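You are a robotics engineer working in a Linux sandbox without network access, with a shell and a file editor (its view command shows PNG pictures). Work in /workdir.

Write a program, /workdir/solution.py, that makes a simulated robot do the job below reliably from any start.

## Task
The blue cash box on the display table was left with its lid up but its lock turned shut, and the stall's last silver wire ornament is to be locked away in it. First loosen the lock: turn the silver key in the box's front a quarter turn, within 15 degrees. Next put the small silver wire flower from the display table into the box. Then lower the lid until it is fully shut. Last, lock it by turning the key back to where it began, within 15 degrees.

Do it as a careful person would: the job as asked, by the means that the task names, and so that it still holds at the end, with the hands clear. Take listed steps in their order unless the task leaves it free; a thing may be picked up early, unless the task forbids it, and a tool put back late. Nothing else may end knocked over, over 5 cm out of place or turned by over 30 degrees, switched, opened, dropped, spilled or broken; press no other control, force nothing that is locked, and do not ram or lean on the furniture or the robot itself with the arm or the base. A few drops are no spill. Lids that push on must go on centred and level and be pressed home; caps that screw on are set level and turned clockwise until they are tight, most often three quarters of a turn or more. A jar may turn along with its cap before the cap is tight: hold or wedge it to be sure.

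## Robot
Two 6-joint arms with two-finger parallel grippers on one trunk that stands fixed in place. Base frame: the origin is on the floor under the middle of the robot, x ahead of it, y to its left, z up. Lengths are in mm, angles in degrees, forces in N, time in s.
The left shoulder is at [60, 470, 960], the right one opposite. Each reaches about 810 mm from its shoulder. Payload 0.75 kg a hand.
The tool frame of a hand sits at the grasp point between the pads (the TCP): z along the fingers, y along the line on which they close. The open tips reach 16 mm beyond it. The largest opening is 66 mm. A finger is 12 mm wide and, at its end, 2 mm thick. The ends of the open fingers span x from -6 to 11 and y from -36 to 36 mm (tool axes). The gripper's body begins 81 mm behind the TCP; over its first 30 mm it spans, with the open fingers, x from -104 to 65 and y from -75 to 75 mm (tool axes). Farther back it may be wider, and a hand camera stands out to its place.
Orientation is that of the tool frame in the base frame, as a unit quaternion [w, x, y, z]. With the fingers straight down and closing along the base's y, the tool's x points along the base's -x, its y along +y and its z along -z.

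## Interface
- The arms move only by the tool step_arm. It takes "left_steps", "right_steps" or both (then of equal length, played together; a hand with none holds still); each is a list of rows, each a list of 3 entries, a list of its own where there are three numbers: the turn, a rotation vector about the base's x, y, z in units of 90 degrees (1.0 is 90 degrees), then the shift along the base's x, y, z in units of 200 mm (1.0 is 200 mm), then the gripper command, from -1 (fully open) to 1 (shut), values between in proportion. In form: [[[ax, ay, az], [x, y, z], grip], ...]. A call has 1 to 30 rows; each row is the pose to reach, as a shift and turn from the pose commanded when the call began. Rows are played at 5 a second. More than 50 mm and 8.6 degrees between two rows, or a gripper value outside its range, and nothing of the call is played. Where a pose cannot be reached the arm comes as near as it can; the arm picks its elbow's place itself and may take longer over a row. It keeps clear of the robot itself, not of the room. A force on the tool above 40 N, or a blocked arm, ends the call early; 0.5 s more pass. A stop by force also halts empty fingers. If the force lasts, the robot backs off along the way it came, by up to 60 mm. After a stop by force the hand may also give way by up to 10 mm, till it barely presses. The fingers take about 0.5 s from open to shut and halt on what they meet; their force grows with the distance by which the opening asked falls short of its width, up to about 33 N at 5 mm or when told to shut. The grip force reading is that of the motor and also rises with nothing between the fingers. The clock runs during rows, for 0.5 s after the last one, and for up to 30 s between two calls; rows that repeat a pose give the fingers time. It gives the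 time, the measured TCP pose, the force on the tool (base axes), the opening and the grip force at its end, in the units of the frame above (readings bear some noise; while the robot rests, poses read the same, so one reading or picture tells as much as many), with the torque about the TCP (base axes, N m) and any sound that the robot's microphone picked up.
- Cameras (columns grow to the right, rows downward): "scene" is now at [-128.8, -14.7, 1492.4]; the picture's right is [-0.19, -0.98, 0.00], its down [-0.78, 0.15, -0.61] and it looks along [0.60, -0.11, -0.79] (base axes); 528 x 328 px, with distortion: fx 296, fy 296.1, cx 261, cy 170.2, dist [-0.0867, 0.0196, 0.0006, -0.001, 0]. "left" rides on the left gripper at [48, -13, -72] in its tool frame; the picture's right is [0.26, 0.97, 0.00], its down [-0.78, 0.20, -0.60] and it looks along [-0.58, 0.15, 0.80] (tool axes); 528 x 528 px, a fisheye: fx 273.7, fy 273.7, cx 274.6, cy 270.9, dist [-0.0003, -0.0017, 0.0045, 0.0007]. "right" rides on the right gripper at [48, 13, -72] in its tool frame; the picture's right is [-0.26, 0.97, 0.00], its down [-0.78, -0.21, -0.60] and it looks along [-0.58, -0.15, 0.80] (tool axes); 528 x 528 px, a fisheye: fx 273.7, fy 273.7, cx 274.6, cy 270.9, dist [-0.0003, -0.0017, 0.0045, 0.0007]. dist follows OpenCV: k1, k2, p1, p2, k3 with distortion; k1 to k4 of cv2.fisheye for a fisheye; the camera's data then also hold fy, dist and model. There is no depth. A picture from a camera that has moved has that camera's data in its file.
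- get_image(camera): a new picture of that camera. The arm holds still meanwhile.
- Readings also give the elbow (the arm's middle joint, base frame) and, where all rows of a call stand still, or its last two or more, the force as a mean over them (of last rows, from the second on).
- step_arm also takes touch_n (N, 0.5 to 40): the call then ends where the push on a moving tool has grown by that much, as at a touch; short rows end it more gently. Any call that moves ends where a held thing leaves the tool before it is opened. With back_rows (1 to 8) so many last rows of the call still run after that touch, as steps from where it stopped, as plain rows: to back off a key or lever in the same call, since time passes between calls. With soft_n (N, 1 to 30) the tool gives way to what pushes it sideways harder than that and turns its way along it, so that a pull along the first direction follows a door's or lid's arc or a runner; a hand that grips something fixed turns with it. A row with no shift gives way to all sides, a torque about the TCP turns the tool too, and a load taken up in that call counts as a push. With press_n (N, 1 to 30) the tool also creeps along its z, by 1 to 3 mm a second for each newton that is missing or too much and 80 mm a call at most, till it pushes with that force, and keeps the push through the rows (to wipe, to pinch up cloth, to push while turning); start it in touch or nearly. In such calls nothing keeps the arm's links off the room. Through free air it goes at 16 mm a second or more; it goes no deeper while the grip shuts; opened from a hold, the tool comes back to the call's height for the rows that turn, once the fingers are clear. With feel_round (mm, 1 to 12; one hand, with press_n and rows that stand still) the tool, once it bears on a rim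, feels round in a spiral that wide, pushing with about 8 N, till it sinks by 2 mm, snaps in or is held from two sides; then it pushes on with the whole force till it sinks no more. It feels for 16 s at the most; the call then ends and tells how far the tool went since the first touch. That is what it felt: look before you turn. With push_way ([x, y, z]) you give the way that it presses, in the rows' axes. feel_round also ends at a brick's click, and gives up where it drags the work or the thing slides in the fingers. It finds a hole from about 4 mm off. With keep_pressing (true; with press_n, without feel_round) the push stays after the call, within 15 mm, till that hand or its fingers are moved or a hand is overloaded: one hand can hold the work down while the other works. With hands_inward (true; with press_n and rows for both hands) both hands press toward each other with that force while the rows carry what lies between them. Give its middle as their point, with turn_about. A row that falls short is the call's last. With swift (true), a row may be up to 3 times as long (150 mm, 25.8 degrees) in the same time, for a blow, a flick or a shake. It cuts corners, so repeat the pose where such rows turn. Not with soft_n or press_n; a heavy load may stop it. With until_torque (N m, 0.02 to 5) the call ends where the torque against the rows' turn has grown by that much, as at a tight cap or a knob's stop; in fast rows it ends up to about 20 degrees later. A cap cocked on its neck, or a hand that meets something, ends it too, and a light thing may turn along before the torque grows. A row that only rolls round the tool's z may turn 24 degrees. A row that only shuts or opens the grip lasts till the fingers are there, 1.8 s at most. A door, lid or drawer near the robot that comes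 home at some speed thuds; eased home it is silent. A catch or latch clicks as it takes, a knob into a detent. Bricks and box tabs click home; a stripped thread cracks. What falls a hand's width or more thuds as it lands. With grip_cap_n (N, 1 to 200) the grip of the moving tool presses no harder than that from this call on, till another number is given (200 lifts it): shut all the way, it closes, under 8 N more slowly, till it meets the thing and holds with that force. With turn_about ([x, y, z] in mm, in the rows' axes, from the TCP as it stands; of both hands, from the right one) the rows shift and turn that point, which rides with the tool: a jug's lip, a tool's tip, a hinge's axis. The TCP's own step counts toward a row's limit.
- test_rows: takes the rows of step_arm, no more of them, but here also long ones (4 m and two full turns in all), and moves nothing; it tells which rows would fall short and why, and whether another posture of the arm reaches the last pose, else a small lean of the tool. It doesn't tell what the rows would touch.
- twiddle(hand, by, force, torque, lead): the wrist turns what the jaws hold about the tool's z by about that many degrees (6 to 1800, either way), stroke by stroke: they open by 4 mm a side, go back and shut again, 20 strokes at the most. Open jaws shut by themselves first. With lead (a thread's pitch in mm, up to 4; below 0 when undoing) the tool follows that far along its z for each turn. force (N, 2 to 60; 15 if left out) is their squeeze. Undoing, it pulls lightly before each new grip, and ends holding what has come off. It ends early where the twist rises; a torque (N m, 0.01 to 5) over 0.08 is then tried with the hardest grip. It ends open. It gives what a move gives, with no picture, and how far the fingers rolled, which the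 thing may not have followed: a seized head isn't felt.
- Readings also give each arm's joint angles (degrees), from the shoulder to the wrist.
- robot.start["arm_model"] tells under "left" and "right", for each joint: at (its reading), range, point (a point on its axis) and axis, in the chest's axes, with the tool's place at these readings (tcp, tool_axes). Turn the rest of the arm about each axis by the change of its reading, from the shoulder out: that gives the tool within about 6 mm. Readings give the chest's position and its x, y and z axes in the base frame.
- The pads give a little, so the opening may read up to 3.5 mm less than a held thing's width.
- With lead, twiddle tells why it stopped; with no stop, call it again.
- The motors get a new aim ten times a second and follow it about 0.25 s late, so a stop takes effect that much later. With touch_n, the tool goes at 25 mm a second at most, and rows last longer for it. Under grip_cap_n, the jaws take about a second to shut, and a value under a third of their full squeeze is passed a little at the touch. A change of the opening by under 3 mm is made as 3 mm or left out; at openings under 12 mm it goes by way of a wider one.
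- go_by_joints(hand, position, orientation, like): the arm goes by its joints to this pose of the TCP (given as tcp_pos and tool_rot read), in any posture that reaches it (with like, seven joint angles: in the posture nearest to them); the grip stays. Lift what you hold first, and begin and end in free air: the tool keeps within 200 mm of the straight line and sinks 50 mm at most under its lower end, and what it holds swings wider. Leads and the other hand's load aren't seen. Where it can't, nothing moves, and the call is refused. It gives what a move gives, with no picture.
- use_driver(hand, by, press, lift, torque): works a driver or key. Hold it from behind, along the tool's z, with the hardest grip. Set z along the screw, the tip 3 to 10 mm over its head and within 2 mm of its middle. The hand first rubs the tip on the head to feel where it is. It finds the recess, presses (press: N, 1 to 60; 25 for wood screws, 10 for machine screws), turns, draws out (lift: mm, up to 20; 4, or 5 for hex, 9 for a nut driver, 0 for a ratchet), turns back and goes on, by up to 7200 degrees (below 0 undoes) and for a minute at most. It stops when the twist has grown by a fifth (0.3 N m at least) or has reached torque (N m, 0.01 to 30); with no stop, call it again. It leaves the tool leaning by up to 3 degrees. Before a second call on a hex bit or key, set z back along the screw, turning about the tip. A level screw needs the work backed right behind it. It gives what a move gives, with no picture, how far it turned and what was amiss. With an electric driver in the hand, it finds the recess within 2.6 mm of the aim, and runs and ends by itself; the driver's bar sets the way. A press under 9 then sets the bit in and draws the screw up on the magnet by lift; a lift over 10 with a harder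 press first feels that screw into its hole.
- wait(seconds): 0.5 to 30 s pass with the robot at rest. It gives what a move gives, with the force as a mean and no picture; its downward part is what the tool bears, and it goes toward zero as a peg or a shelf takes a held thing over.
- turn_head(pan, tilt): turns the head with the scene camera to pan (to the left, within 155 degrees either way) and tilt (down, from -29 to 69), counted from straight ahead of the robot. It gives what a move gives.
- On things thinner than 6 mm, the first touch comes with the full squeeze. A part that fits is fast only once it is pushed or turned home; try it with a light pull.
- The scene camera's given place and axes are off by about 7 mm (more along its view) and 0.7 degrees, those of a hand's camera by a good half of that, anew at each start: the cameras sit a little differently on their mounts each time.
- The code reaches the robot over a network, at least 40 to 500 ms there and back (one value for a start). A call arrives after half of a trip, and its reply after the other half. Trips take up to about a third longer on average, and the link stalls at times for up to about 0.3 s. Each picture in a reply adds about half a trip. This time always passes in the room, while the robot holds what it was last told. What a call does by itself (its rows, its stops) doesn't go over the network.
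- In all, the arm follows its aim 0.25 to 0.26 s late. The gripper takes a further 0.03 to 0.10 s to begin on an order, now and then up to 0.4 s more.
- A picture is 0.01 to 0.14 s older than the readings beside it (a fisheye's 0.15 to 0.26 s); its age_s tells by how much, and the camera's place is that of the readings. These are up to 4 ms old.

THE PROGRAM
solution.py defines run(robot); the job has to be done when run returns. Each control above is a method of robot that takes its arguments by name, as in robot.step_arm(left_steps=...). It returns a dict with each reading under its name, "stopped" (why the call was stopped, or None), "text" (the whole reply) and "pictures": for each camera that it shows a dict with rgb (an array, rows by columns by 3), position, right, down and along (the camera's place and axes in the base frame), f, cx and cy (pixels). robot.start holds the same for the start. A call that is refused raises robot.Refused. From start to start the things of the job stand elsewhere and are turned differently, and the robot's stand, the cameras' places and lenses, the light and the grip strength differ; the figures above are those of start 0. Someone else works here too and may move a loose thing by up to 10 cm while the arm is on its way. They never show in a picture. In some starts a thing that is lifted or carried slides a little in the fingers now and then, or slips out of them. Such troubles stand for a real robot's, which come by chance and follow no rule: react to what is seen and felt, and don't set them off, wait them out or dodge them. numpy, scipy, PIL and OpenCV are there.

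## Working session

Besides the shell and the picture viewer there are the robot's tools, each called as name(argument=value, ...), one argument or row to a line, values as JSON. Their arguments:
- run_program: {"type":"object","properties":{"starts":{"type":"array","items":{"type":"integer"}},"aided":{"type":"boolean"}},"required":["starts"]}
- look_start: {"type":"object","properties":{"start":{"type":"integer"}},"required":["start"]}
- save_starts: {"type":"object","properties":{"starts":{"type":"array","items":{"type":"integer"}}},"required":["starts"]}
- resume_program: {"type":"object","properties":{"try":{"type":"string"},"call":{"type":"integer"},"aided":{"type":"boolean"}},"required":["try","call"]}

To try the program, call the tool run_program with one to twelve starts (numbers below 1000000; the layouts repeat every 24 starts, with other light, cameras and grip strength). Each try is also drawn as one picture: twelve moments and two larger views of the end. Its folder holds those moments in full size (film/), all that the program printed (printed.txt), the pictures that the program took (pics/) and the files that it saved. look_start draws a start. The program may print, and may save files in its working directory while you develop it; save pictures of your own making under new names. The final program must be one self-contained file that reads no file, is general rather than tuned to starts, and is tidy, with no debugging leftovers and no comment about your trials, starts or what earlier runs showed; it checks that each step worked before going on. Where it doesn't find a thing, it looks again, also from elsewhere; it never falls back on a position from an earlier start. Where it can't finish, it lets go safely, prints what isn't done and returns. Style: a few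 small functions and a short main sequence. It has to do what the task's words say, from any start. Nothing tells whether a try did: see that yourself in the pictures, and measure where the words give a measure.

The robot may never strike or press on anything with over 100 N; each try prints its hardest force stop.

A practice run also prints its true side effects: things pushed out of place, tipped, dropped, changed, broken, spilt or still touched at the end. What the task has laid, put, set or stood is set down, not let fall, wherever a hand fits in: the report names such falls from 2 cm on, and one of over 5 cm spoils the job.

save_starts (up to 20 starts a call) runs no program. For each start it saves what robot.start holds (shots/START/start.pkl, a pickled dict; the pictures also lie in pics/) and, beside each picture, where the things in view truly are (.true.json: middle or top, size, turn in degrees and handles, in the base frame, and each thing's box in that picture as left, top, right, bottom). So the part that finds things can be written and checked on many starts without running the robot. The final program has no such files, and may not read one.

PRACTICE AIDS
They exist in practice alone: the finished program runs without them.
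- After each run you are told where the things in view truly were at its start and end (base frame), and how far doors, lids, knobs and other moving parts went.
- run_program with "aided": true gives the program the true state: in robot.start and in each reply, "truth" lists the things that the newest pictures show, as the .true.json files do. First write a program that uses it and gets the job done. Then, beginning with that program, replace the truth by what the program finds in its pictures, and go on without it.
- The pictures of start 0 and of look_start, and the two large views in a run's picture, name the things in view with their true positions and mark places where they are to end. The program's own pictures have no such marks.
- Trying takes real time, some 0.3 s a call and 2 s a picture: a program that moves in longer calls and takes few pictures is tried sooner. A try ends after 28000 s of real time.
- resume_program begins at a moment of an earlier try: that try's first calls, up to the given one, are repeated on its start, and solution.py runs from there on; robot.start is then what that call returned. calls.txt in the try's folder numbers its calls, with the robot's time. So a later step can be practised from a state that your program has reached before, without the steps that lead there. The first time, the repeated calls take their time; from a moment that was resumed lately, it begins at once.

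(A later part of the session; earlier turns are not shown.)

```bash
cd /workdir && cat dev/f_main.py
```

```text
# ---------------------------------------------------------------- the steps

def park(hand):
    """Takes the hand up and back to where it is out of the scene camera's view."""
    rest = pose([280, 300 * hand.side, 1050], tool_axes(-Z, -X))
    if hand.tool[0, 3] > 400:
        up = raised(hand.tool, np.clip(950 - hand.tool[2, 3], 0, 80))
        with suppress(Failure):
            hand.move(pose(-20 * X) @ up, pose([400 - up[0, 3], 0, 30]) @ up, stride=40)
    hand.shift, hand.lean = np.zeros(3), np.eye(3)
    if distance(hand.tool, rest) > 60:
        hand.travel(rest)
    hand.set_grip(OPENING)


def approach(hand, target, distances):
    """Nears a pose at the box along the fingers, looking at each of these distances."""
    for way in distances:
        hand.move(drawn_back(target, way), stride=15 + way / 4)
        hand.look()
        hand.settle(drawn_back(target, way), within=2 + way / 15)


def roll_to_click(hand, start, goal):
    """Rolls the key to near its goal, and on in small steps till the lock clicks; tells whether it did."""
    step = 8 if goal else -8
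    hand.try_move(hand.tool @ pose(axes=turn(Z * (start - goal + 3 * step))), until_torque=0.4)
    hand.clicked = False
    for _ in range(6):
        if not hand.clicked:
            hand.try_move(hand.tool @ pose(axes=turn(-Z * step)), until_torque=0.4)
    return hand.clicked


def turn_key(hands, box, goal):
    hand, yaw, pitch = plan_key(hands, box, goal)
    grip = key_grip(box, box.key, yaw, pitch)
    hand.travel(raised(drawn_back(grip, 110), 40))
    hand.look()
    hand.set_grip(30)
    try:
        approach(hand, grip, (70, 30, 0))
        hand.set_grip(0, force=15)
        if hand.opening > 16:
            box.key = 90 - box.key
            raise Failure("the key lies across the fingers")
        if hand.opening < 1 or not roll_to_click(hand, box.key, goal):
            raise Failure("the key has not turned")
        box.key = goal
    finally:
        hand.set_grip(30)
        hand.try_move(drawn_back(hand.tool, 40), stride=15)


def survey(box, flower):
    """Looks for the flower round the box; gives the hand that saw it and its view, or None if it lies in the box."""
    last_seen = [] if flower.pose is None else [spot_under(flower.pose)[:2]]
    for hand in flower.hands:
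        around = [[box.front + ahead, box.pose[1, 3] + hand.side * aside]
                  for ahead, aside in ((30, 225), (-20, 50), (30, 370), (90, 260))]
        for spot in (np.append(place, TABLE_Z) for place in last_seen + around):
            if view_of(hand, spot) is None:
                continue
            hand.travel(view_of(hand, spot))
            view = hand.look(insist=False), hand.to_camera()
            if flower.carried and wire_inside(*view, box.pose) > 100:
                return None
            rest = find_flower(*view, spot, 120, 0.55)
            if rest is not None:
                flower.pose = rest
                return hand, view
        park(hand)
    raise Failure("the flower is nowhere to be seen")


def find_obstacles(hand, box, spot, views):
    """Points on the box and on what else stands round the spot, which the hand also looks at from right above."""
    above = view_of(hand, spot * [0, 1, 1] + [min(spot[0] + 110, 690), 65 * hand.side, 0])
    if above is not None:
        hand.travel(above)
        views = views + [(hand.photograph(), hand.to_camera())]
    return np.vstack([find_clutter(views, spot, box), box.edges()])


def pick_flower(hand, flower, bearing, pitch, opening):
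    """Nears the flower, looking at it anew on the way, and pinches it."""
    hand.move(flower_approach(flower_grip(flower.pose, bearing, pitch))[0])
    for way in (90, 45, 0):
        hand.move(drawn_back(flower_grip(flower.pose, bearing, pitch), way), stride=15 + way / 4)
        spot = spot_under(flower.pose)
        rest = find_flower(hand.photograph(), hand.to_camera(), spot, 0, 0.45, range(-12, 13, 3))
        if rest is None or np.linalg.norm(spot_under(rest) - spot) > 15 + way / 4:
            raise Failure("the flower is not where it was")
        flower.pose = rest
        hand.set_grip(opening if way < 90 else OPENING)
        hand.settle(drawn_back(flower_grip(rest, bearing, pitch), way), within=2 + way / 15)
    hand.set_grip(0, force=12)
    flat = bearing + (90 if hand.opening > 20 else 0)
    flower.pose = turn_about(hold_point(rest), Z * (flat - bearing_of(rest[:3, 0]))) @ rest


def set_inside(hand, release, gap):
    """Carries the flower over the box's rim and down to its floor; takes it back if that cannot be done."""
    grip = hand.tool
    try:
        hand.move(raised(grip, 72), stride=15)
        approach(hand, raised(release, 65 - gap), (30, 0))
    except Failure:
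        if hand.holding:
            hand.move(raised(grip, 80), raised(grip, 2), stride=15)
        raise
    hand.follow([release], stride=12)


def carry_flower(hand, other, box, flower, obstacles):
    """Takes the held flower into the box, or else along the table to where a hand can get a better hold of it."""
    grip = hand.tool
    release, gap = plan_release(hand, box, grip, flower.pose)
    takers = [other] * (not flower.handed_over) + [hand] * (hand.opening > 20) if gap > 12 else []
    for taker in takers:
        move = plan_aside(hand, taker, box, grip, flower.pose, obstacles)
        if move is not None:
            hand.move(raised(grip, 10), raised(move @ grip, 10), move @ grip, stride=15)
            flower.pose = move @ flower.pose
            if taker is other:
                flower.hands, flower.handed_over = [other, hand], True
            return
    if gap > 42:
        raise Failure("the inside of the box is out of reach")
    flower.carried = True
    set_inside(hand, release, gap)


def stow_flower(box, flower):
    scene = box.photograph()
    seen = survey(box, flower)
    if seen is None:
        return
    hand, view = seen
    other = next(other for other in flower.hands if other is not hand)
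    obstacles = find_obstacles(hand, box, spot_under(flower.pose), [view, (scene, inverse(scene.place))])
    way = plan_pick(hand, flower.pose, obstacles)
    if way is None:
        flower.hands = [other, hand]
        raise Failure(f"the flower is out of the {hand.name} hand's reach")
    try:
        pick_flower(hand, flower, *way)
        carry_flower(hand, other, box, flower, obstacles)
    finally:
        hand.set_grip(min(OPENING, hand.opening + LET_GO))
        hand.try_move(raised(hand.tool, 45), raised(drawn_back(hand.tool, 50), 65), stride=18)
    hand.set_grip(OPENING)
    if not flower.carried or wire_inside(hand.look(insist=False), hand.to_camera(), box.pose) < 100:
        raise Failure("the flower is not in the box yet")


def slip_out(hand, box, axes):
    """Lowers the finger that bears the lid's lip past the box's rim, a little farther out where it lands on it."""
    for x in (-93, -99, -105):
        above, below = (pose(apply(box.pose, [x, LIP_HOLD, z]), axes) @ pose(Y * OPENING / 2 - TIP) for z in (66, 47))
        hand.follow([above, below], stride=3)
        lag = (hand.tool - below)[2, 3]
        if lag < 7:
            return
        hand.move(raised(hand.tool, lag + 3), stride=5)


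def lower_lid(hand, box, arc):
    """Draws the lid over and lowers it on one finger. The lid will block the view, so the hand looks beforehand."""
    hand.look()
    correction = hand.shift, hand.lean
    hand.move(raised(hand.tool, 60))
    hand.travel(drawn_back(arc[0], 110))
    approach(hand, arc[0], (100, 50))
    box.possible_lids = [0, 80, 92, LID_OPEN]
    try:
        hand.follow(arc[:1], stride=7)
        hand.follow(arc[1:6], stride=15)
        hand.shift, hand.lean = correction
        hand.follow(arc[6:], stride=12)
        slip_out(hand, box, arc[-1][:3, :3])
        box.lid = 0
    finally:
        hand.try_move(drawn_back(hand.tool, 35), stride=8)
    hand.move(drawn_back(hand.tool, 45))


def shut_lid(hand, box):
    arc = lid_arc(box, *plan_lid(hand, box))
    hand.travel(raised(arc[-1], 50))
    hand.move(drawn_back(arc[-1], 55))
    if box.lid:
        lower_lid(hand, box, arc)
    if lid_seam(hand.look(), hand.to_camera() @ box.pose, 2)[3].mean() < 0.6:
        raise Failure("the lid is not shut")
    box.possible_lids = [0]


def attempt(name, step, hands, box):
    """Tries a step, each time from rest and after a new look at the box; tells whether it worked."""
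    for _ in range(8):
        try:
            for hand in hands:
                park(hand)
            box.search()
            step()
            return True
        except Failure as trouble:
            print(f"{name}: {trouble}")
    return False


def run(robot):
    box = Box(robot)
    hands = left, right = Hand(robot, "left", box), Hand(robot, "right", box)
    flower = Flower([right, left])
    for hand in hands:
        hand.calibrate(robot.start["pictures"][hand.name])
    steps = [("Unlocking the box", lambda: turn_key(hands, box, 90)),
             ("Putting the flower in", lambda: stow_flower(box, flower)),
             ("Shutting the lid", lambda: shut_lid(left, box)),
             ("Locking the box", lambda: turn_key(hands, box, 0))]
    while steps and attempt(*steps[0], hands, box):
        steps.pop(0)
    for hand in hands:
        with suppress(Failure):
            park(hand)
    for name, _ in steps:
        print("Not done:", name)
```

```bash
cd /workdir && cat dev/d_arm.py
```

```text
# ---------------------------------------------------------------- the arms

class Kinematics:
    """An arm's joints as robot.start tells them."""
    MOVING = [0, 1, 3, 4, 5, 6]

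    def __init__(self, start, name):
        model = start["arm_model"][name]
        chest = pose(start["chest position"], np.array(start["chest axes"]).T)
        self.zero = np.array(model["at"])[self.MOVING]
        self.low, self.high = np.array(model["range"])[self.MOVING].T
        self.points = apply(chest, np.array(model["point"])[self.MOVING])
        self.axes = unit(np.array(model["axis"])[self.MOVING] @ chest[:3, :3].T)
        self.tool = chest @ pose(model["tcp"], Rotation.from_matrix(np.array(model["tool_axes"]).T).as_matrix())

    def forward(self, joints):
        """The tool's pose, and each joint's point and axis."""
        carried, points, axes = np.eye(4), [], []
        for point, axis, rotation in zip(self.points, self.axes, turn(self.axes * (joints - self.zero)[:, None])):
            points.append(apply(carried, point))
            axes.append(carried[:3, :3] @ axis)
            carried = carried @ pose(point - rotation @ point, rotation)
        return carried @ self.tool, np.array(points), np.array(axes)

    def solve(self, target, near):
        """The joints next to near that reach the pose, or None."""
        joints = np.array(near, float)
        for _ in range(25):
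            tool, points, axes = self.forward(joints)
            miss = np.concatenate([target[:3, 3] - tool[:3, 3], 3 * turn_between(tool, target)])
            if np.linalg.norm(miss) < 0.1:
                return joints
            jacobian = np.hstack([np.radians(np.cross(axes, tool[:3, 3] - points)), 3 * axes]).T
            step = np.linalg.solve(jacobian.T @ jacobian + 0.02 * np.eye(6), jacobian.T @ miss)
            joints += step * min(1.0, 25 / np.abs(step).max())
        return None

    def room(self, joints):
        """How far the joints are from their limits, from a straight elbow and from a straight wrist."""
        if joints is None:
            return -np.inf
        return min((joints - self.low).min(), (self.high - joints).min(), (joints[2] - 32) / 2, (joints[4] - 10) / 2)


class Box:
    """Where the cash box stands, how far its lid is open and how far its key is turned."""

    def __init__(self, robot):
        self.robot, self.pose, self.lid, self.key = robot, None, LID_OPEN, 0
        self.possible_lids = [LID_OPEN]
        self.front = np.inf  # the table reaches at least this near to the robot

    def photograph(self):
        return Picture(self.robot.get_image(camera="scene")["pictures"]["scene"])

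    def search(self):
        """Finds the box and the angle of its lid with the scene camera."""
        for pan, tilt in ((0, 48), (20, 54), (-20, 54), (0, 35), (45, 48), (-45, 48)):
            self.robot.turn_head(pan=pan, tilt=tilt)
            picture = self.photograph()
            found, _, lid = max(((*find_box(picture, lid), lid) for lid in self.possible_lids), key=lambda fit: fit[1])
            if found is not None:
                self.pose, self.lid, self.front = found, lid, min(self.front, found[0, 3] - 45)
                return
        raise Failure("the box is nowhere to be seen")

    def has_moved(self):
        """Tells whether the box now fits the scene camera's picture much better elsewhere."""
        picture = self.photograph()
        _, count, share = fit_box(picture, lambda six: inverse(picture.place) @ self.pose @ nudge(six), self.lid,
                                  np.array([1, 1, 10, 0.05, 0.05, 0.5]), (8, 5, 3, 2))
        found, fit = find_box(picture, self.lid)
        return found is not None and fit > 1.5 * count * share

    def distance_to(self, spot):
        return np.linalg.norm(np.maximum(np.abs(apply(inverse(self.pose), spot)) - BOX_HIGH, 0))

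    def edges(self):
        """Points along the edges of the box, its lid and its key."""
        return apply(self.pose, np.vstack([block_edges(box_blocks(self.lid))[0], np.linspace(KEY, KEY - 40 * X, 14)]))


class Flower:
    """Where the flower last lay on the table, which hand is to try for it first, and whether it may be in the box."""

    def __init__(self, hands):
        self.pose, self.hands, self.handed_over, self.carried = None, hands, False, False


class Hand:
    """One arm. Its poses are true ones: the readings, corrected by what its camera last saw of the box."""

    def __init__(self, robot, name, box):
        self.robot, self.name, self.box = robot, name, box
        self.side = 1 if name == "left" else -1
        self.state = robot.start
        self.arm = Kinematics(robot.start, name)
        self.shift, self.lean = np.zeros(3), np.eye(3)
        self.grip = OPENING
        self.slack = np.zeros(6)
        self.mount, self.clicked, self.holding = None, False, False

    def read(self, what):
        return np.array(self.state[f"{self.name}_{what}"])

    @property
    def reading(self):
        return pose(self.read("tcp_pos"), Rotation.from_quat(np.roll(self.read("tool_rot"), -1)).as_matrix())

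    @property
    def tool(self):
        reading = self.reading
        return pose(reading[:3, 3] + self.shift, self.lean @ reading[:3, :3])

    @property
    def joints(self):
        return self.read("joint angles")[Kinematics.MOVING]

    @property
    def opening(self):
        return float(self.read("gripper_width"))

    def as_read(self, target):
        return pose(target[:3, 3] - self.shift, self.lean.T @ target[:3, :3])

    def joints_for(self, target):
        """The joints that reach the pose with the elbow up and the wrist bent down, or None."""
        joints = self.arm.solve(self.as_read(target), POSTURE)
        if joints is not None and joints[4] < 0:
            joints[3:] = joints[3:] * [1, -1, 1] + [180, 0, 180]
        return None if joints is None else (joints + 180) % 360 - 180

    def room_along(self, path):
        """The least room that the joints have on the way through these poses."""
        joints = self.joints_for(path[0])
        room = self.arm.room(joints)
        for step in path[1:]:
            if joints is None:
                break
            joints = self.arm.solve(self.as_read(step), joints)
            room = min(room, self.arm.room(joints))
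        return room

    def call(self, control, **arguments):
        try:
            reply = getattr(self.robot, control)(**arguments)
        except self.robot.Refused as refusal:
            raise Failure(f"the {self.name} arm refuses a move ({refusal})")
        self.state = {**self.state, **reply}
        self.clicked |= "click" in reply["text"]
        self.holding &= "held thing left" not in reply["text"]
        return reply["stopped"]

    def take_up_play(self, change):
        """A joint trails its command by its play, on the side that it last came from."""
        self.slack = np.clip(self.slack + 10 * change, -PLAY, PLAY)

    def aims(self, path):
        """The commands that take the tool along the path in spite of the play; the first is the present one."""
        joints, tool = self.joints, self.tool
        origin = self.arm.forward(joints)[0]
        aims = [self.arm.forward(joints + self.slack)[0]]
        for step in path:
            rotation = turn(self.lean.T @ turn_between(tool, step))
            reached = self.arm.solve(pose((origin + step - tool)[:3, 3], rotation @ origin[:3, :3]), joints)
            if reached is None:
                raise Failure(f"the {self.name} hand cannot reach where it should go")
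            self.take_up_play(reached - joints)
            joints = reached
            aims.append(self.arm.forward(joints + self.slack)[0])
        return aims

    def play(self, aims, **options):
        """Plays a row for each aim after the first; gives why the arm was stopped, if it was."""
        for first in range(0, len(aims) - 1, 30):
            rows = [[(turn_between(aims[first], aim) / 90).tolist(), ((aim - aims[first])[:3, 3] / 200).tolist(),
                     1 - 2 * self.grip / OPENING] for aim in aims[first + 1:first + 31]]
            stopped = self.call("step_arm", **{f"{self.name}_steps": rows}, **options)
            if stopped:
                return stopped
        return None

    def try_move(self, *targets, stride=30.0, **options):
        """Goes in straight lines through the poses; gives why the arm was stopped, if it was."""
        aims = self.aims(in_steps([self.tool, *targets], stride)[1:])
        return self.play(in_steps(aims, 42), **options)

    def move(self, *targets, stride=30.0):
        stopped = self.try_move(*targets, stride=stride)
        if stopped:
            raise Failure(f"the {self.name} hand was stopped ({stopped})")

    def follow(self, path, stride):
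        """Goes along the path, and on from the nearest pose where the joints' friction was taken for a push."""
        for _ in range(2):
            if not self.try_move(*path, stride=stride):
                return
            path = path[np.argmin([distance(self.tool, step) for step in path]):]
        self.move(*path, stride=stride)

    def settle(self, target, within=2.0):
        """Makes up for what the joints' friction has left of the way."""
        for _ in range(3):
            if distance(self.tool, target) < within:
                break
            self.move(target)

    def travel(self, target):
        """Goes through free air to the pose: by the joints where the tool has to turn far."""
        before, joints, aim = self.joints, self.joints_for(target), self.as_read(target)
        if self.arm.room(joints) < 0:
            raise Failure(f"the {self.name} hand cannot reach where it should go")
        if np.abs(joints - before).max() < 45:
            return self.move(target, stride=40)
        self.call("go_by_joints", hand=self.name, position=aim[:3, 3].tolist(), like=np.insert(joints, 2, 0).tolist(),
                  orientation=np.roll(Rotation.from_matrix(aim[:3, :3]).as_quat(), 1).tolist())
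        self.take_up_play(self.joints - before)

    def set_grip(self, opening, force=200):
        if opening != self.grip:
            self.grip, self.holding = opening, opening == 0
            for _ in range(3):
                stopped = self.play([pose()] * (3 if opening else 6), grip_cap_n=force)
                if not stopped and (opening or self.read("grasp_force") > force / 2):
                    break

    def calibrate(self, data):
        """Places the camera on the hand by a picture of the open fingers, if it shows them well."""
        picture = Picture(data)
        mount, share = find_mount(picture, inverse(self.reading) @ picture.place, self.opening)
        if share > 0.7:
            self.mount = mount

    def photograph(self):
        data = self.robot.get_image(camera=self.name)["pictures"][self.name]
        if self.mount is None:
            self.calibrate(data)
        if self.mount is None:
            raise Failure(f"the {self.name} hand's camera does not show the fingers")
        picture = Picture(data)
        hide_gripper(picture, self.mount, self.opening)
        return picture

    def to_camera(self):
        """From the room to this hand's camera."""
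        return inverse(self.tool @ self.mount)

    def match_box(self, picture):
        """The tool's pose with which the box lies right in the picture, or None."""
        tool = self.tool

        def fit(spread, reaches):
            return fit_box(picture, lambda six: inverse(tool @ nudge(six) @ self.mount) @ self.box.pose, self.box.lid,
                           np.repeat(spread, 3), reaches)

        near, far = fit((6.0, 2.0), (18, 10, 6, 3, 2)), fit((14.0, 5.0), (50, 30, 18, 10, 6, 3, 2))
        six, count, share = far if far[1] * far[2] > 1.1 * near[1] * near[2] else near
        tool = tool @ nudge(six)
        shift, lean = (tool - self.reading)[:3, 3], turn_between(self.reading, tool)
        likely = np.linalg.norm(shift) < 55 and np.linalg.norm(lean) < 12
        return tool if likely and share > 0.55 and count * share > 26 else None

    def look(self, insist=True):
        """Corrects the hand's pose by the box in a new picture; gives the picture.

        A large correction may mean that the box has been moved, which the scene camera decides.
        """
        picture = self.photograph()
        tool = self.match_box(picture)
        if (tool is None or distance(tool, self.tool) > 18) and self.box.has_moved():
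            raise Failure("the box has been moved")
        if tool is not None:
            self.shift, self.lean = (tool - self.reading)[:3, 3], tool[:3, :3] @ self.reading[:3, :3].T
        elif insist:
            raise Failure(f"the {self.name} hand's camera does not find the box")
        return picture
```

```bash
cd /workdir && cat dev/a_geom.py dev/c_find.py dev/dbg.py
```

```text
"""Unlock the cash box, put the wire flower in, lower the lid and lock the box again.

The arms' readings are several degrees off, so every approach is steered by the hand's camera: the camera is
placed on the hand by the outline of the fingers, and the hand is placed in the room by the outline of the box.
Poses are 4 x 4 matrices; lengths are in mm and angles in degrees.
"""
from contextlib import suppress

import cv2
import numpy as np
from scipy import ndimage
from scipy.optimize import differential_evolution, least_squares
from scipy.spatial.transform import Rotation

X, Y, Z = np.eye(3)
TABLE_Z = 740.0
OPENING, LET_GO = 66.0, 12.0  # the gripper's widest opening, and how far it opens to free the pinched flower
MARGIN = 15.0  # how far the gripper should stay from what it isn't to touch
PLAY = np.array([0.17, 1.2, 0.45, 0.2, 0.2, 0.2])  # how far each joint trails its command

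# The box's frame: origin under its middle, x from the key to the hinge, y to the left, z up.
BOX_LOW, BOX_HIGH = np.array([-85.0, -125.0, 0.0]), np.array([85.0, 125.0, 52.8])
WALL, FLOOR = 2.0, 3.0
HINGE = np.array([85.0, 0.0, 54.0])
LID_LOW, LID_HIGH = np.array([-170.0, -125.0, -1.2]), np.array([0.0, 125.0, 30.0])  # from the hinge, when shut
LIP_LOW, LIP_HIGH = np.array([-184.0, -35.0, 3.5]), np.array([-170.0, 35.0, 7.5])
LID_OPEN = 105.0
LIP_HOLD = 27.0  # how far from its middle a finger bears the lip, so as to miss the key
SEAM = np.array([-85.0, 0.0, 53.5])
KEY = np.array([-85.0, 0.0, 30.0])  # where the key's axis meets the box's front
PLATE_RADIUS, PLATE_HEIGHT = 10.5, 3.3

# The flower's frame: origin under its foot, x along its flat head. A petal is a loop from the bead, given by its
# tip, its width and its bulge. The flower rests on its foot or on either side.
FLOWER_MIDDLE, FOOT_RADIUS = np.array([0.0, 0.0, 24.0]), 20.4
BEAD = np.array([2.0, 0.2, 29.6])
PETALS = np.array([[[0.1, 1.8, -25.6], [10.4, 0.3, -5.6], [-1.5, -5.8, -0.5]],
                   [[24.1, 0.7, -9.7], [1.9, -4.8, 6.9], [0.0, -4.8, -16.1]],
                   [[12.5, -3.4, 9.4], [-0.1, -0.1, 9.1], [-1.9, 10.5, 13.3]],
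                   [[-20.4, 2.9, 9.9], [-6.3, -0.6, -5.1], [1.1, -21.4, -18.1]],
                   [[-25.5, -1.9, -14.8], [-0.9, -4.4, -5.1], [3.7, 11.0, -3.4]]])
FLOWER_TILTS = (0, 115, -115)
FLOWER_BLOCK = [[-24, -26, -12], [30, 26, 38]]  # the space that it takes in the tool frame when held

# A finger in the tool frame, y counted outward from half the opening: its outline as the hand's camera sees it,
# and further points that enclose the rest of it.
FINGER_OUTLINE = np.array([[15.4, 17.8, -20.0], [7.9, 2.3, 16.5], [7.9, 0.1, 16.5], [-1.7, 0.0, 16.3],
                           [-24.0, 6.25, -45.0]])
FINGER_HULL = np.array([[29.0, 3.0, -46.0], [29.0, 32.0, -46.0], [26.0, 32.0, -70.0], [-28.0, 6.0, -75.0]])
FINGER_SECTIONS = np.array([[-70, -28, 26, 32], [-46, -24, 29, 32], [-20, -15, 15.4, 18], [16.5, -1.7, 7.9, 2.3]])
GRIPPER_BLOCKS = [[[-22, -75, -92], [22, 75, -70]], [[22, -33, -88], [65, 33, -62]],
                  [[-104, -21, -125], [-60, 21, -85]], [[-60, -35, -200], [40, 35, -92]]]
TIP = np.array([3.0, 0.0, 16.4])
POSTURE = np.array([50.0, 35.0, 80.0, -55.0, 50.0, -80.0])  # the joints of either arm over the table, roughly


class Failure(Exception):
    """A step could not be done."""


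# ---------------------------------------------------------------- geometry

def unit(v):
    return v / np.linalg.norm(v, axis=-1, keepdims=True)


def pose(position=(0, 0, 0), axes=np.eye(3)):
    matrix = np.eye(4)
    matrix[:3, :3], matrix[:3, 3] = axes, position
    return matrix


def turn(vector):
    return Rotation.from_rotvec(vector, degrees=True).as_matrix()


def turn_between(a, b):
    """The rotation vector that takes pose a's axes to pose b's."""
    return Rotation.from_matrix(b[:3, :3] @ a[:3, :3].T).as_rotvec(degrees=True)


def distance(a, b):
    """How far two poses are apart, a degree counting as a millimetre."""
    return np.hypot(np.linalg.norm((a - b)[:3, 3]), np.linalg.norm(turn_between(a, b)))


def nudge(six):
    return pose(six[:3], turn(six[3:6]))


def turn_about(point, vector):
    return pose(point) @ pose(axes=turn(vector)) @ pose(-np.asarray(point))


def inverse(matrix):
    return pose(-matrix[:3, :3].T @ matrix[:3, 3], matrix[:3, :3].T)


def apply(matrix, points):
    return np.asarray(points) @ matrix[:3, :3].T + matrix[:3, 3]


def in_steps(poses, stride):
    """The poses, with so many between them that no step is over stride mm or a fifth of that in degrees."""
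    steps = [poses[0]]
    for a, b in zip(poses, poses[1:]):
        shift, rotation = (b - a)[:3, 3], turn_between(a, b)
        count = int(np.ceil(max(np.linalg.norm(shift), 5 * np.linalg.norm(rotation), 1e-6) / stride))
        steps += [pose(a[:3, 3] + shift * part, turn(rotation * part) @ a[:3, :3])
                  for part in np.arange(1, count + 1) / count]
    return steps


def tool_axes(along, camera_side):
    z = unit(np.asarray(along, float))
    x = unit(camera_side - z * (z @ camera_side))
    return np.column_stack([x, np.cross(z, x), z])


def heading(bearing, pitch=0.0):
    """The direction with this bearing that points down by pitch."""
    return turn(Z * bearing) @ turn(Y * pitch) @ X


def bearing_of(vector):
    return np.degrees(np.arctan2(vector[1], vector[0]))


def on_level(origin, rays, height):
    """Where rays meet the level plane at this height."""
    return origin + rays * (height - origin[2]) / rays[..., 2:]


def line_samples(a, b, count):
    """Points along a line, without its ends, and its direction at each."""
    points = a + (b - a) * ((np.arange(count) + 0.5) / count)[:, None]
    return points, np.tile(unit(b - a), (count, 1))


def joined(pieces):
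    return tuple(np.concatenate(column) for column in zip(*pieces))




# ---------------------------------------------------------------- finding the flower and what stands by it

def flower_wire():
    """Points along the flower's wire, in its own frame."""
    angle, part = np.linspace(0, np.pi, 60)[:, None], np.sqrt(np.linspace(0.01, 1, 150))
    out = np.sin(angle)
    petals = [BEAD + out * (tip + np.sin(2 * angle) * width + (1 - out) * bulge) for tip, width, bulge in PETALS]
    spiral = turn(Z * (777 - 767 * part)[:, None]) @ X * (1.7 + 18.7 * part)[:, None] + Z
    return 0.975 * np.vstack(petals + [spiral])


def flower_at_rest(spot, bearing, tilt):
    """The flower's pose with its middle over this spot of a level surface."""
    axes = turn(Z * bearing) @ turn(X * tilt)
    return pose(spot - axes @ FLOWER_MIDDLE * [1, 1, 0] + FOOT_RADIUS * abs(axes[2, 1]) * Z, axes)


def spot_under(rest):
    return np.append(apply(rest, FLOWER_MIDDLE)[:2], rest[2, 3] - FOOT_RADIUS * abs(rest[2, 1]))


def level_pixels(picture, to_camera, spot, reach):
    """The pixels of a level millimetre grid round the spot; its columns go along x."""
    return picture.project(apply(to_camera, spot + np.mgrid[-reach:reach + 1, -reach:reach + 1, 0:1].T[0]))


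def thin_lines(picture, pixels):
    """How much each pixel of a grid looks like wire, from 0 to 1."""
    light = np.clip(60 * np.log(sample(picture.sharp, pixels) / 8 + 1), 0, 255).astype(np.uint8)
    return np.clip((cv2.absdiff(light, cv2.medianBlur(light, 9)) - 2.0) / 8, 0, 1) * picture.is_free(pixels)


def match_flower(picture, to_camera, spot, reach, bearings, tilts):
    """The likeness, spot, bearing and tilt of the flower that fits the picture best within reach of the spot."""
    half, level, camera, wire = 44, spot + 12 * Z, inverse(to_camera)[:3, 3], flower_wire()
    pixels = level_pixels(picture, to_camera, level, reach + half)
    coloured = (sample(picture.colour, pixels) > 0.3) & picture.is_free(pixels)
    lines = thin_lines(picture, pixels) * ~ndimage.binary_dilation(coloured, iterations=2)
    lines = cv2.GaussianBlur(lines.astype(np.float32), (0, 0), 1.0)
    doubt = ndimage.uniform_filter(coloured.astype(np.float32), 51)[half:-half, half:-half]
    fits = []
    for tilt in tilts:
        for bearing in bearings:
            shadow = on_level(camera, apply(flower_at_rest(spot, bearing, tilt), wire) - camera, level[2])
            columns, rows = np.clip(np.rint(shadow - level + half).astype(int), 0, 2 * half).T[:2]
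            model = np.zeros((2 * half + 1, 2 * half + 1), np.float32)
            model[rows, columns] = 1
            scores = cv2.matchTemplate(lines, cv2.GaussianBlur(model, (0, 0), 1.3), cv2.TM_CCOEFF_NORMED)
            _, likeness, _, place = cv2.minMaxLoc(scores - 0.6 * doubt)
            fits.append((likeness, spot + np.append(np.subtract(place, reach), 0), bearing, tilt))
    return max(fits, key=lambda fit: fit[0])


def find_flower(picture, to_camera, spot, reach, least, rises=(0,)):
    """The flower's pose within about reach of the spot, or None; its size decides between these rises of the table."""
    tiles, eye = np.arange(-(reach // 60), reach // 60 + 1) * 60, inverse(to_camera)[:3, 3] - FLOWER_MIDDLE
    fits = [match_flower(picture, to_camera, spot + [x, y, 0], 30, range(0, 360, 15), FLOWER_TILTS)
            for x in tiles for y in tiles]
    fits = [match_flower(picture, to_camera, on_level(eye, rough - eye, rough[2] + rise), 4,
                         bearing + np.arange(-12, 13, 4), FLOWER_TILTS)
            for _, rough, bearing, _ in sorted(fits, key=lambda fit: -fit[0])[:3] for rise in rises]
    likeness, *place = max(fits, key=lambda fit: fit[0])
    return flower_at_rest(*place) if likeness > least else None


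def wire_inside(picture, to_camera, box_pose):
    """How many square millimetres of wire show through the box's opening, away from its lock and hinge."""
    pixels = level_pixels(picture, to_camera @ box_pose, BOX_HIGH * Z, 117)
    y, x = np.mgrid[-117:118, -117:118]
    inside = (np.abs(x + 3) < 74) & ((x > -60) | (np.abs(y) > 30))
    return (inside & (thin_lines(picture, pixels) > 0.9)).sum()


def find_clutter(views, spot, box):
    """The points of the space round the spot that show the same colour, not the box's, to all who see them."""
    points = np.mgrid[-220:221:7.0, -220:221:7.0, 7:170:7.0].reshape(3, -1).T + spot
    hues, witnesses, filled = np.zeros_like(points), np.zeros(len(points)), np.ones(len(points), bool)
    for picture, to_camera in views:
        pixels = picture.project(apply(to_camera, points))
        seen, camera = picture.is_free(pixels), inverse(to_camera @ box.pose)[:3, 3]
        filled &= ~seen | (sample(picture.colour, pixels) > 0.25)
        filled &= np.isinf(hit_distance(box_blocks(box.lid), camera, apply(inverse(box.pose), points) - camera))
        hues += unit(sample_colours(picture.hue, pixels) + 1e-9) * seen[:, None]
        witnesses += seen
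    return points[filled & (witnesses > 1) & (np.linalg.norm(hues, axis=1) > 0.9 * witnesses)]
# ---- debugging hooks (development only)
import pickle,time
np.set_printoptions(precision=1,suppress=True,linewidth=200)
DBG={'n':0}
_print=print
def log(*a):
    with open('log.txt','a') as f: _print(*a,file=f)
_call=Hand.call
def _dcall(self,control,**a):
    r=_call(self,control,**a)
    o={k:v for k,v in a.items() if 'steps' not in k and k not in('position','orientation','like','hand')}
    extra=[l for l in self.state['text'].split('\n') if not any(l.startswith(p) for p in('time','left_','right_','chest','head','left joints allow','right joints allow','stopped'))]
    log(f"  [{self.state['time']:.1f}] {self.name[0]} {control} {o or ''} box-rel",apply(inverse(pose() if self.box.pose is None else self.box.pose),self.tool[:3,3]),'q',self.joints.round(),'w',self.opening,self.read('grasp_force'),'F',self.read('force').round(),'M',self.read('moment'),r or '',extra or '')
    return r
Hand.call=_dcall
def _snap(self):
    r=self.robot.get_image(camera=self.name);data=r['pictures'][self.name]
    DBG['n']+=1
    pickle.dump(dict(pic=data,cam=self.name,tool=self.tool,reading=self.reading,mount=self.mount,box=self.box.pose,lid=self.box.lid,key=self.box.key,opening=self.opening,truth=r.get('truth'),joints=self.joints,time=self.state['time']),open(f"h{DBG['n']:02d}_{self.name}.pkl",'wb'))
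    log('  photo',DBG['n']);_tr(r)
    return data
def _dphoto(self):
    data=_snap(self)
    if self.mount is None:
        log('MSG no mount');self.calibrate(data)
    picture=Picture(data);hide_gripper(picture,self.mount,self.opening)
    return picture
Hand.photograph=_dphoto
_grip=Hand.set_grip
def _dgrip(self,opening,force=200):
    if self.grip==0 and opening and self.box.key==90 and self.box.lid and force==200 and DBG.get('pinch'): _snap(self)
    DBG['pinch']=force==12
    _grip(self,opening,force)
Hand.set_grip=_dgrip
_follow=Hand.follow
def _dfollow(self,path,stride):
    if len(path)==5: _snap(self)
    _follow(self,path,stride)
    if len(path)==7: _snap(self)
Hand.follow=_dfollow
_fit=fit_box
def fit_box(*a,**k):
    r=_fit(*a,**k)
    if a[0].fisheye: log('    fit',r[0],r[1],round(r[2],2))
    return r
_loc=Box.search
def _dloc(self):
    t=time.process_time();_loc(self);log('  locate',self.pose[:3,3],round(bearing_of(self.pose[:3,0]),1),self.lid,f'({time.process_time()-t:.1f}s)')
Box.search=_dloc
_hm=Box.has_moved
def _dhm(self):
    r=_hm(self);log('  has_moved',r);return r
Box.has_moved=_dhm
def _wrap(name,fmt=lambda r:r):
    f=globals()[name]
    def g(*a,**k):
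        t=time.process_time();r=f(*a,**k);log('  >',name,None if r is None else fmt(r),f'({time.process_time()-t:.1f}s)');return r
    globals()[name]=g
_wrap('plan_key',lambda r:(r[0].name,r[1:]));_wrap('plan_pick',lambda r:np.array(r));_wrap('plan_lid');_wrap('wire_inside')
_wrap('find_flower',lambda r:(spot_under(r),round(bearing_of(r[:3,0])),round(float(r[2,2]),1),round(DBG['like'],2)))
_wrap('plan_release',lambda r:(r[0][:3,3],round(bearing_of(r[0][:3,2])),round(np.degrees(np.arcsin(-r[0][2,2]))),r[1]))
_wrap('plan_aside',lambda r:round(bearing_of(r[:3,0])))
_mf=match_flower
def match_flower(*a):
    r=_mf(*a)
    if a[3]==30: DBG['like']=0
    else: DBG['like']=max(DBG['like'],r[0]);log('      like',round(r[0],2)) if r[0]<0.57 and DBG['like']<0.57 else 0
    return r
_seam=lid_seam
def lid_seam(*a):
    r=_seam(*a)
    if a[2]==2: log('    seam',len(r[3]),round(r[3].mean(),2) if len(r[3]) else '-')
    return r
_fc=find_clutter
def find_clutter(views,spot,box):
    r=_fc(views,spot,box);pickle.dump((r,spot,box.pose),open(f"clutter{DBG['n']:02d}.pkl",'wb'));log('  clutter',len(r),len(views));return r
def _tr(r):
    T={t['name']:t for t in r.get('truth') or []}
    if T: log('    TRUTH',{k[-6:]:[v[x] for x in('centre','yaw','now','tilt') if x in v][(1 if 'now' in v else 0):] for k,v in T.items() if 'box' in k or 'wire' in k or 'roses' in k})
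def print(*a):
    log('MSG',*a);_print(*a)
```

```bash
cd /workdir && cat dev/b_pic.py
```

```text
# ---------------------------------------------------------------- pictures

class Picture:
    """A picture with its camera's lens; points and rays are in the camera's frame."""

    def __init__(self, data):
        self.rgb = data["rgb"].astype(np.float32)
        self.fisheye = data["model"] == "fisheye"
        self.focal, self.centre = np.array([data["f"], data["fy"]]), np.array([data["cx"], data["cy"]])
        self.dist = np.asarray(data["dist"], float)
        axes = Rotation.from_matrix(np.column_stack([data["right"], data["down"], data["along"]]))
        self.place = pose(data["position"], axes.as_matrix())
        self.smooth = cv2.GaussianBlur(self.rgb, (0, 0), 0.9)
        self.bright, self.sharp = self.smooth.max(axis=2), cv2.GaussianBlur(self.rgb.mean(axis=2), (0, 0), 0.6)
        rows, columns = np.indices(self.bright.shape)
        self.free = np.ones(self.bright.shape, np.uint8)
        if self.fisheye:
            self.free[np.hypot(columns - self.centre[0], rows - self.centre[1]) > 290] = 0
        red, green, blue = np.moveaxis(self.smooth, 2, 0)
        tint = (blue - red) / (blue + red + 12)
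        cloth = (np.abs(tint - 0.03) < 0.14) & (self.bright > np.percentile(self.bright, 60))
        self.tint = tint - np.median(tint[cloth])
        self.blue = np.clip((self.tint - 0.13) / 0.06, -1, 1)  # 1 on the box's paint, -1 off it
        self.blue[green > blue] = -1
        hue = np.log(self.smooth + 15)
        hue -= hue.mean(axis=2, keepdims=True)
        self.hue = hue - np.median(hue[cloth], axis=0)
        self.colour = np.linalg.norm(self.hue, axis=2)  # how unlike the grey cloth

    def project(self, points):
        x, y, z = np.moveaxis(points, -1, 0)
        k = self.dist
        if self.fisheye:
            radius = np.maximum(np.hypot(x, y), 1e-9)
            t = np.arctan2(radius, z)
            scale = t * (1 + np.polyval([k[3], k[2], k[1], k[0], 0], np.minimum(t, 1.5) ** 2)) / radius
            flat = [x * scale, y * scale]
        else:
            x, y = x / z, y / z
            r2 = x * x + y * y
            scale = 1 + np.polyval([k[4], k[1], k[0], 0], r2)
            flat = [x * scale + 2 * k[2] * x * y + k[3] * (r2 + 2 * x * x),
                    y * scale + 2 * k[3] * x * y + k[2] * (r2 + 2 * y * y)]
        return np.stack(flat, axis=-1) * self.focal + self.centre

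    def rays(self, pixels):
        flat = ((np.asarray(pixels, float) - self.centre) / self.focal).reshape(-1, 1, 2)
        undistort = cv2.fisheye.undistortPoints if self.fisheye else cv2.undistortPoints
        flat = undistort(flat, np.eye(3), self.dist).reshape(np.shape(pixels))
        return unit(np.concatenate([flat, np.ones(flat.shape[:-1] + (1,))], axis=-1))

    def edge_pixels(self, to_camera, points, directions):
        """Where points of edges lie in the picture, and the edges' normals there."""
        pixels = self.project(apply(to_camera, points))
        along = unit(self.project(apply(to_camera, points + 0.1 * directions)) - pixels + 1e-12)
        return pixels, np.stack([-along[..., 1], along[..., 0]], axis=-1)

    def is_free(self, pixels):
        return ndimage.map_coordinates(self.free, [pixels[..., 1], pixels[..., 0]], order=0) > 0

    def hide(self, points, margin):
        """Marks the hull of these points as not to be looked at."""
        hull = cv2.convexHull(np.clip(self.project(points), -2000, 2000).astype(np.int32))
        cv2.fillConvexPoly(self.free, hull, 0)
        cv2.polylines(self.free, [hull], True, 0, 2 * margin)


def sample(image, pixels):
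    return ndimage.map_coordinates(image, [pixels[..., 1], pixels[..., 0]], order=1, mode="nearest")


def sample_colours(image, pixels):
    return np.stack([sample(image[..., channel], pixels) for channel in range(3)], axis=-1)


def profiles(pixels, normals, offsets):
    return pixels[:, None] + normals[:, None] * offsets[:, None]


def strongest_step(image, pixels, normals, reach, least):
    """Seeks the steepest rise of the image along each normal; gives its pixel and whether there is one."""
    offsets = np.arange(-reach, reach + 0.1, 0.25)
    rise = (sample(image, profiles(pixels, normals, offsets + 1))
            - sample(image, profiles(pixels, normals, offsets - 1)))
    best = rise.argmax(axis=1)
    found = (rise.max(axis=1) > least) & (best > 0) & (best < len(offsets) - 1)
    return pixels + normals * offsets[best, None], found


def fit_edges(picture, to_camera, six, points, targets, normals, spread, tolerance):
    """The six numbers, held to zero by spread, with which to_camera(six) lays the points on the found edges."""
    def misses(values):
        across = ((picture.project(apply(to_camera(values), points)) - targets) * normals).sum(axis=1)
        return np.concatenate([np.arctan(across / tolerance), 0.5 * values / spread])
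    result = least_squares(misses, six, x_scale=spread, max_nfev=12)
    return result.x, np.abs(result.fun[:len(points)]) < np.pi / 4


# ---------------------------------------------------------------- finding the fingers

def finger_points(points, side, opening):
    return (points + Y * opening / 2) * [1, side, 1]


def find_mount(picture, given, opening):
    """The camera's true pose in the tool frame, from the open fingers' outline, and the share of it that fits."""
    pieces = []
    for side in (-1, 1):
        corners = finger_points(FINGER_OUTLINE, side, opening)
        for first, count in ((0, 12), (2, 6), (3, 24)):
            points, directions = line_samples(corners[first], corners[first + 1], count)
            pieces.append((points, directions * side))
    points, directions = joined(pieces)

    def to_camera(six):
        return inverse(pose(six[:3]) @ given @ pose(axes=turn(six[3:])))

    shifts = np.mgrid[-12:12.1:1.2, -12:12.1:1.2, -12:12.1:1.2].reshape(3, -1).T
    pixels, normals = picture.edge_pixels(inverse(given), points - shifts[:, None], directions)
    light = np.log(picture.bright + 10)
    contrast = np.clip(sample(light, pixels + 3 * normals) - sample(light, pixels - 3 * normals), -0.6, 0.6)
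    six = np.concatenate([shifts[contrast.mean(axis=1).argmax()], np.zeros(3)])
    for reach in (6, 4, 2.5):
        pixels, normals = picture.edge_pixels(to_camera(six), points, directions)
        targets, found = strongest_step(picture.bright, pixels, normals, reach, 12)
        six, good = fit_edges(picture, to_camera, six, points[found], targets[found], normals[found],
                              np.repeat([4.0, 0.25], 3), reach / 3)
    return inverse(to_camera(six)), good.sum() / len(points)


def hide_gripper(picture, mount, opening):
    to_camera = inverse(mount)
    for side in (-1, 1):
        outline, hull = finger_points(FINGER_OUTLINE, side, opening), finger_points(FINGER_HULL, side, opening)
        picture.hide(apply(to_camera, outline), 4)
        picture.hide(apply(to_camera, np.vstack([outline[[0, 4]], hull])), 6)
    picture.free[int(picture.centre[1]) + 165:] = 0


# ---------------------------------------------------------------- finding the box

def lid_pose(angle):
    return pose(HINGE, turn(Y * angle))


def box_blocks(lid):
    """The box as blocks, each a pose in the box's frame and two corners; lid is its angle, or None to leave it out."""
    blocks = [(pose(), BOX_LOW, BOX_HIGH)]
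    if lid is not None:
        blocks += [(lid_pose(lid), LID_LOW, LID_HIGH), (lid_pose(lid), LIP_LOW, LIP_HIGH)]
    return blocks


def hit_distance(blocks, origin, rays):
    """How far each ray goes before it meets a block; infinite where it meets none."""
    nearest = np.full(rays.shape[:-1], np.inf)
    for place, low, high in blocks:
        start, way = apply(inverse(place), origin), rays @ place[:3, :3] + 1e-12
        a, b = (low - start) / way, (high - start) / way
        enter, leave = np.minimum(a, b).max(axis=-1), np.maximum(a, b).min(axis=-1)
        nearest = np.where((enter < leave) & (enter > 0), np.minimum(nearest, enter), nearest)
    return nearest


def block_edges(blocks):
    pieces = []
    for place, low, high in blocks:
        for axis, way in enumerate(np.eye(3)):
            for corner in np.ndindex(2, 2):
                a = np.where(np.insert(corner, axis, 0), high, low)
                length = (high - low)[axis]
                count = max(1, int(length / (3 if length < 100 else 6)))
                pieces.append(line_samples(apply(place, a), apply(place, a + way * length), count))
    return joined(pieces)


def box_outline(picture, to_camera, lid):
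    """The points of the box's outline that can be seen, their pixels, and normals that point off the paint."""
    blocks, camera = box_blocks(lid), inverse(to_camera)
    points, directions = block_edges(blocks)
    pixels, normals = picture.edge_pixels(to_camera, points, directions)
    seen = picture.is_free(pixels) & (np.linalg.norm((points - HINGE)[:, ::2], axis=1) > 4)
    points, pixels, normals = points[seen], pixels[seen], normals[seen]
    if len(points):
        rays = picture.rays(profiles(pixels, normals, np.array([-0.7, 0.7]))) @ camera[:3, :3].T
        before, behind = np.isfinite(hit_distance(blocks, camera[:3, 3], rays)).T
        rim = before != behind
        points, pixels, normals = points[rim], pixels[rim], (normals * np.where(before, 1, -1)[:, None])[rim]
    return points, pixels, normals


def plate_outline(picture, to_camera):
    """The same for the round plate of the lock."""
    angles = np.radians(np.arange(0, 360, 12))
    outward = np.column_stack([0 * angles, np.cos(angles), np.sin(angles)])
    towards_camera = inverse(to_camera)[:3, 3] - KEY
    far_side = outward @ towards_camera < 0
    points = KEY + outward * PLATE_RADIUS - X * PLATE_HEIGHT * far_side[:, None]
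    pixels, normals = picture.edge_pixels(to_camera, points, np.cross(X, outward))
    normals *= np.sign(((pixels.mean(axis=0) - pixels) * normals).sum(axis=1))[:, None]
    seen = picture.is_free(pixels) & (-unit(towards_camera)[0] > 0.35)
    return points[seen], pixels[seen], normals[seen]


def paint_border(picture, pixels, normals, reach):
    """Seeks, as far as reach along each normal, where the box's paint ends."""
    depth = int(np.clip(reach / 2, 3, 12))
    offsets = np.arange(-reach - depth, reach + depth + 1.0)
    line = profiles(pixels, normals, offsets)
    total = np.cumsum(sample(picture.blue, line) * picture.is_free(line), axis=1)
    step = (2 * total[:, depth:-depth] - total[:, :-2 * depth] - total[:, 2 * depth:]) / (2 * depth)
    offsets = offsets[depth:-depth] + 0.5
    best = (step - 0.25 * np.abs(offsets) / reach).argmax(axis=1)
    return pixels + normals * offsets[best, None], step[np.arange(len(best)), best] > 0.6


def colour_border(picture, pixels, normals, reach):
    """The same to a fraction of a pixel, by the steepest change between the colours on either side."""
    offsets = np.arange(-reach - 1, reach + 1.1, 0.25)
    line = profiles(pixels, normals, offsets)
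    colours = sample_colours(picture.smooth, line)
    change = ((colours[:, 8:] - colours[:, :-8]) * unit(colours[:, -1:] - colours[:, :1] + 1e-6)).sum(axis=2)
    best = change.argmax(axis=1)
    tints = sample(picture.tint, line[:, [0, -1]])
    found = (tints[:, 0] - tints[:, 1] > 0.07) & (best > 0) & (best < change.shape[1] - 1)
    return pixels + normals * offsets[4 + best, None], found & picture.is_free(line).all(axis=1)


def lid_seam(picture, to_camera, reach):
    """Points of the dark seam under the shut lid's front, their normals, the darkest pixels and which are clear."""
    points, directions = line_samples(SEAM - 120 * Y, SEAM + 120 * Y, 60)
    pixels, normals = picture.edge_pixels(to_camera, points, directions)
    seen = picture.is_free(pixels) & (np.abs(points[:, 1]) > LIP_HIGH[1] + 10)
    points, pixels, normals = points[seen], pixels[seen], normals[seen]
    offsets = np.arange(-reach, reach + 0.1, 0.25)
    left, middle, right = (sample(picture.bright, profiles(pixels, normals, offsets + way)) for way in (-4, 0, 4))
    darkness = 1 - middle / (np.minimum(left, right) + 1)
    return points, normals, pixels + normals * offsets[darkness.argmax(axis=1), None], darkness.max(axis=1) > 0.12


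def box_marks(picture, to_camera, lid, reach):
    """Points on the box, their normals in the picture, the pixels that seem to show them and which were found."""
    points, pixels, normals = box_outline(picture, to_camera, lid)
    close = picture.fisheye and reach <= 18
    if close:  # from near by, the face of the lid that looks up has a grey sheen
        along, _, up = apply(inverse(lid_pose(lid)), points).T
        painted = (up < LID_HIGH[2] - 1) | (lid > 0) & (along > LID_LOW[0] + 1)
        points, pixels, normals = joined([(points[painted], pixels[painted], normals[painted]),
                                          plate_outline(picture, to_camera)])
    marks = points, normals, *(paint_border if reach > 3 else colour_border)(picture, pixels, normals, reach)
    return joined([marks, lid_seam(picture, to_camera, reach)]) if close and lid == 0 else marks


def fit_box(picture, to_camera, lid, spread, reaches):
    """Fits to_camera(six) to the box; gives six, how many points fit, and their share of those in view."""
    six = np.zeros(6)
    for reach in reaches:
        points, normals, targets, found = box_marks(picture, to_camera(six), lid, reach)
        if len(points) < 12:
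            return six, 0, 0.0
        six, good = fit_edges(picture, to_camera, six, points[found], targets[found], normals[found], spread,
                              max(reach / 3, 0.9))
    return six, int(good.sum()), good.sum() / len(points)


def find_box(picture, lid):
    """The box's pose on the table from the scene camera's picture, or None, and how well it fits."""
    _, _, stats, middles = cv2.connectedComponentsWithStats((picture.blue > 0).astype(np.uint8))
    paint = np.array([45.0, 0, 70]) if lid > 45 else np.array([0, 0, 50.0])  # about the middle of what shows
    best, most = None, 70
    for blob in 1 + np.argsort(-stats[1:, cv2.CC_STAT_AREA])[:3]:
        ray = picture.place[:3, :3] @ picture.rays(middles[blob])
        if ray[2] > -0.2:
            continue
        middle = on_level(picture.place[:3, 3], ray, TABLE_Z + paint[2])
        for bearing in range(-60, 61, 20):
            guess = pose(middle, turn(Z * bearing)) @ pose(-paint)
            six, count, share = fit_box(picture, lambda s: inverse(picture.place) @ guess @ nudge(s), lid,
                                        np.array([60, 60, 10, 0.05, 0.05, 25]), (18, 12, 8, 5, 3, 2))
            if count * share > most and share > 0.55:
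                best, most = guess @ nudge(six * [1, 1, 0, 0, 0, 1]), count * share
    return best, most
```

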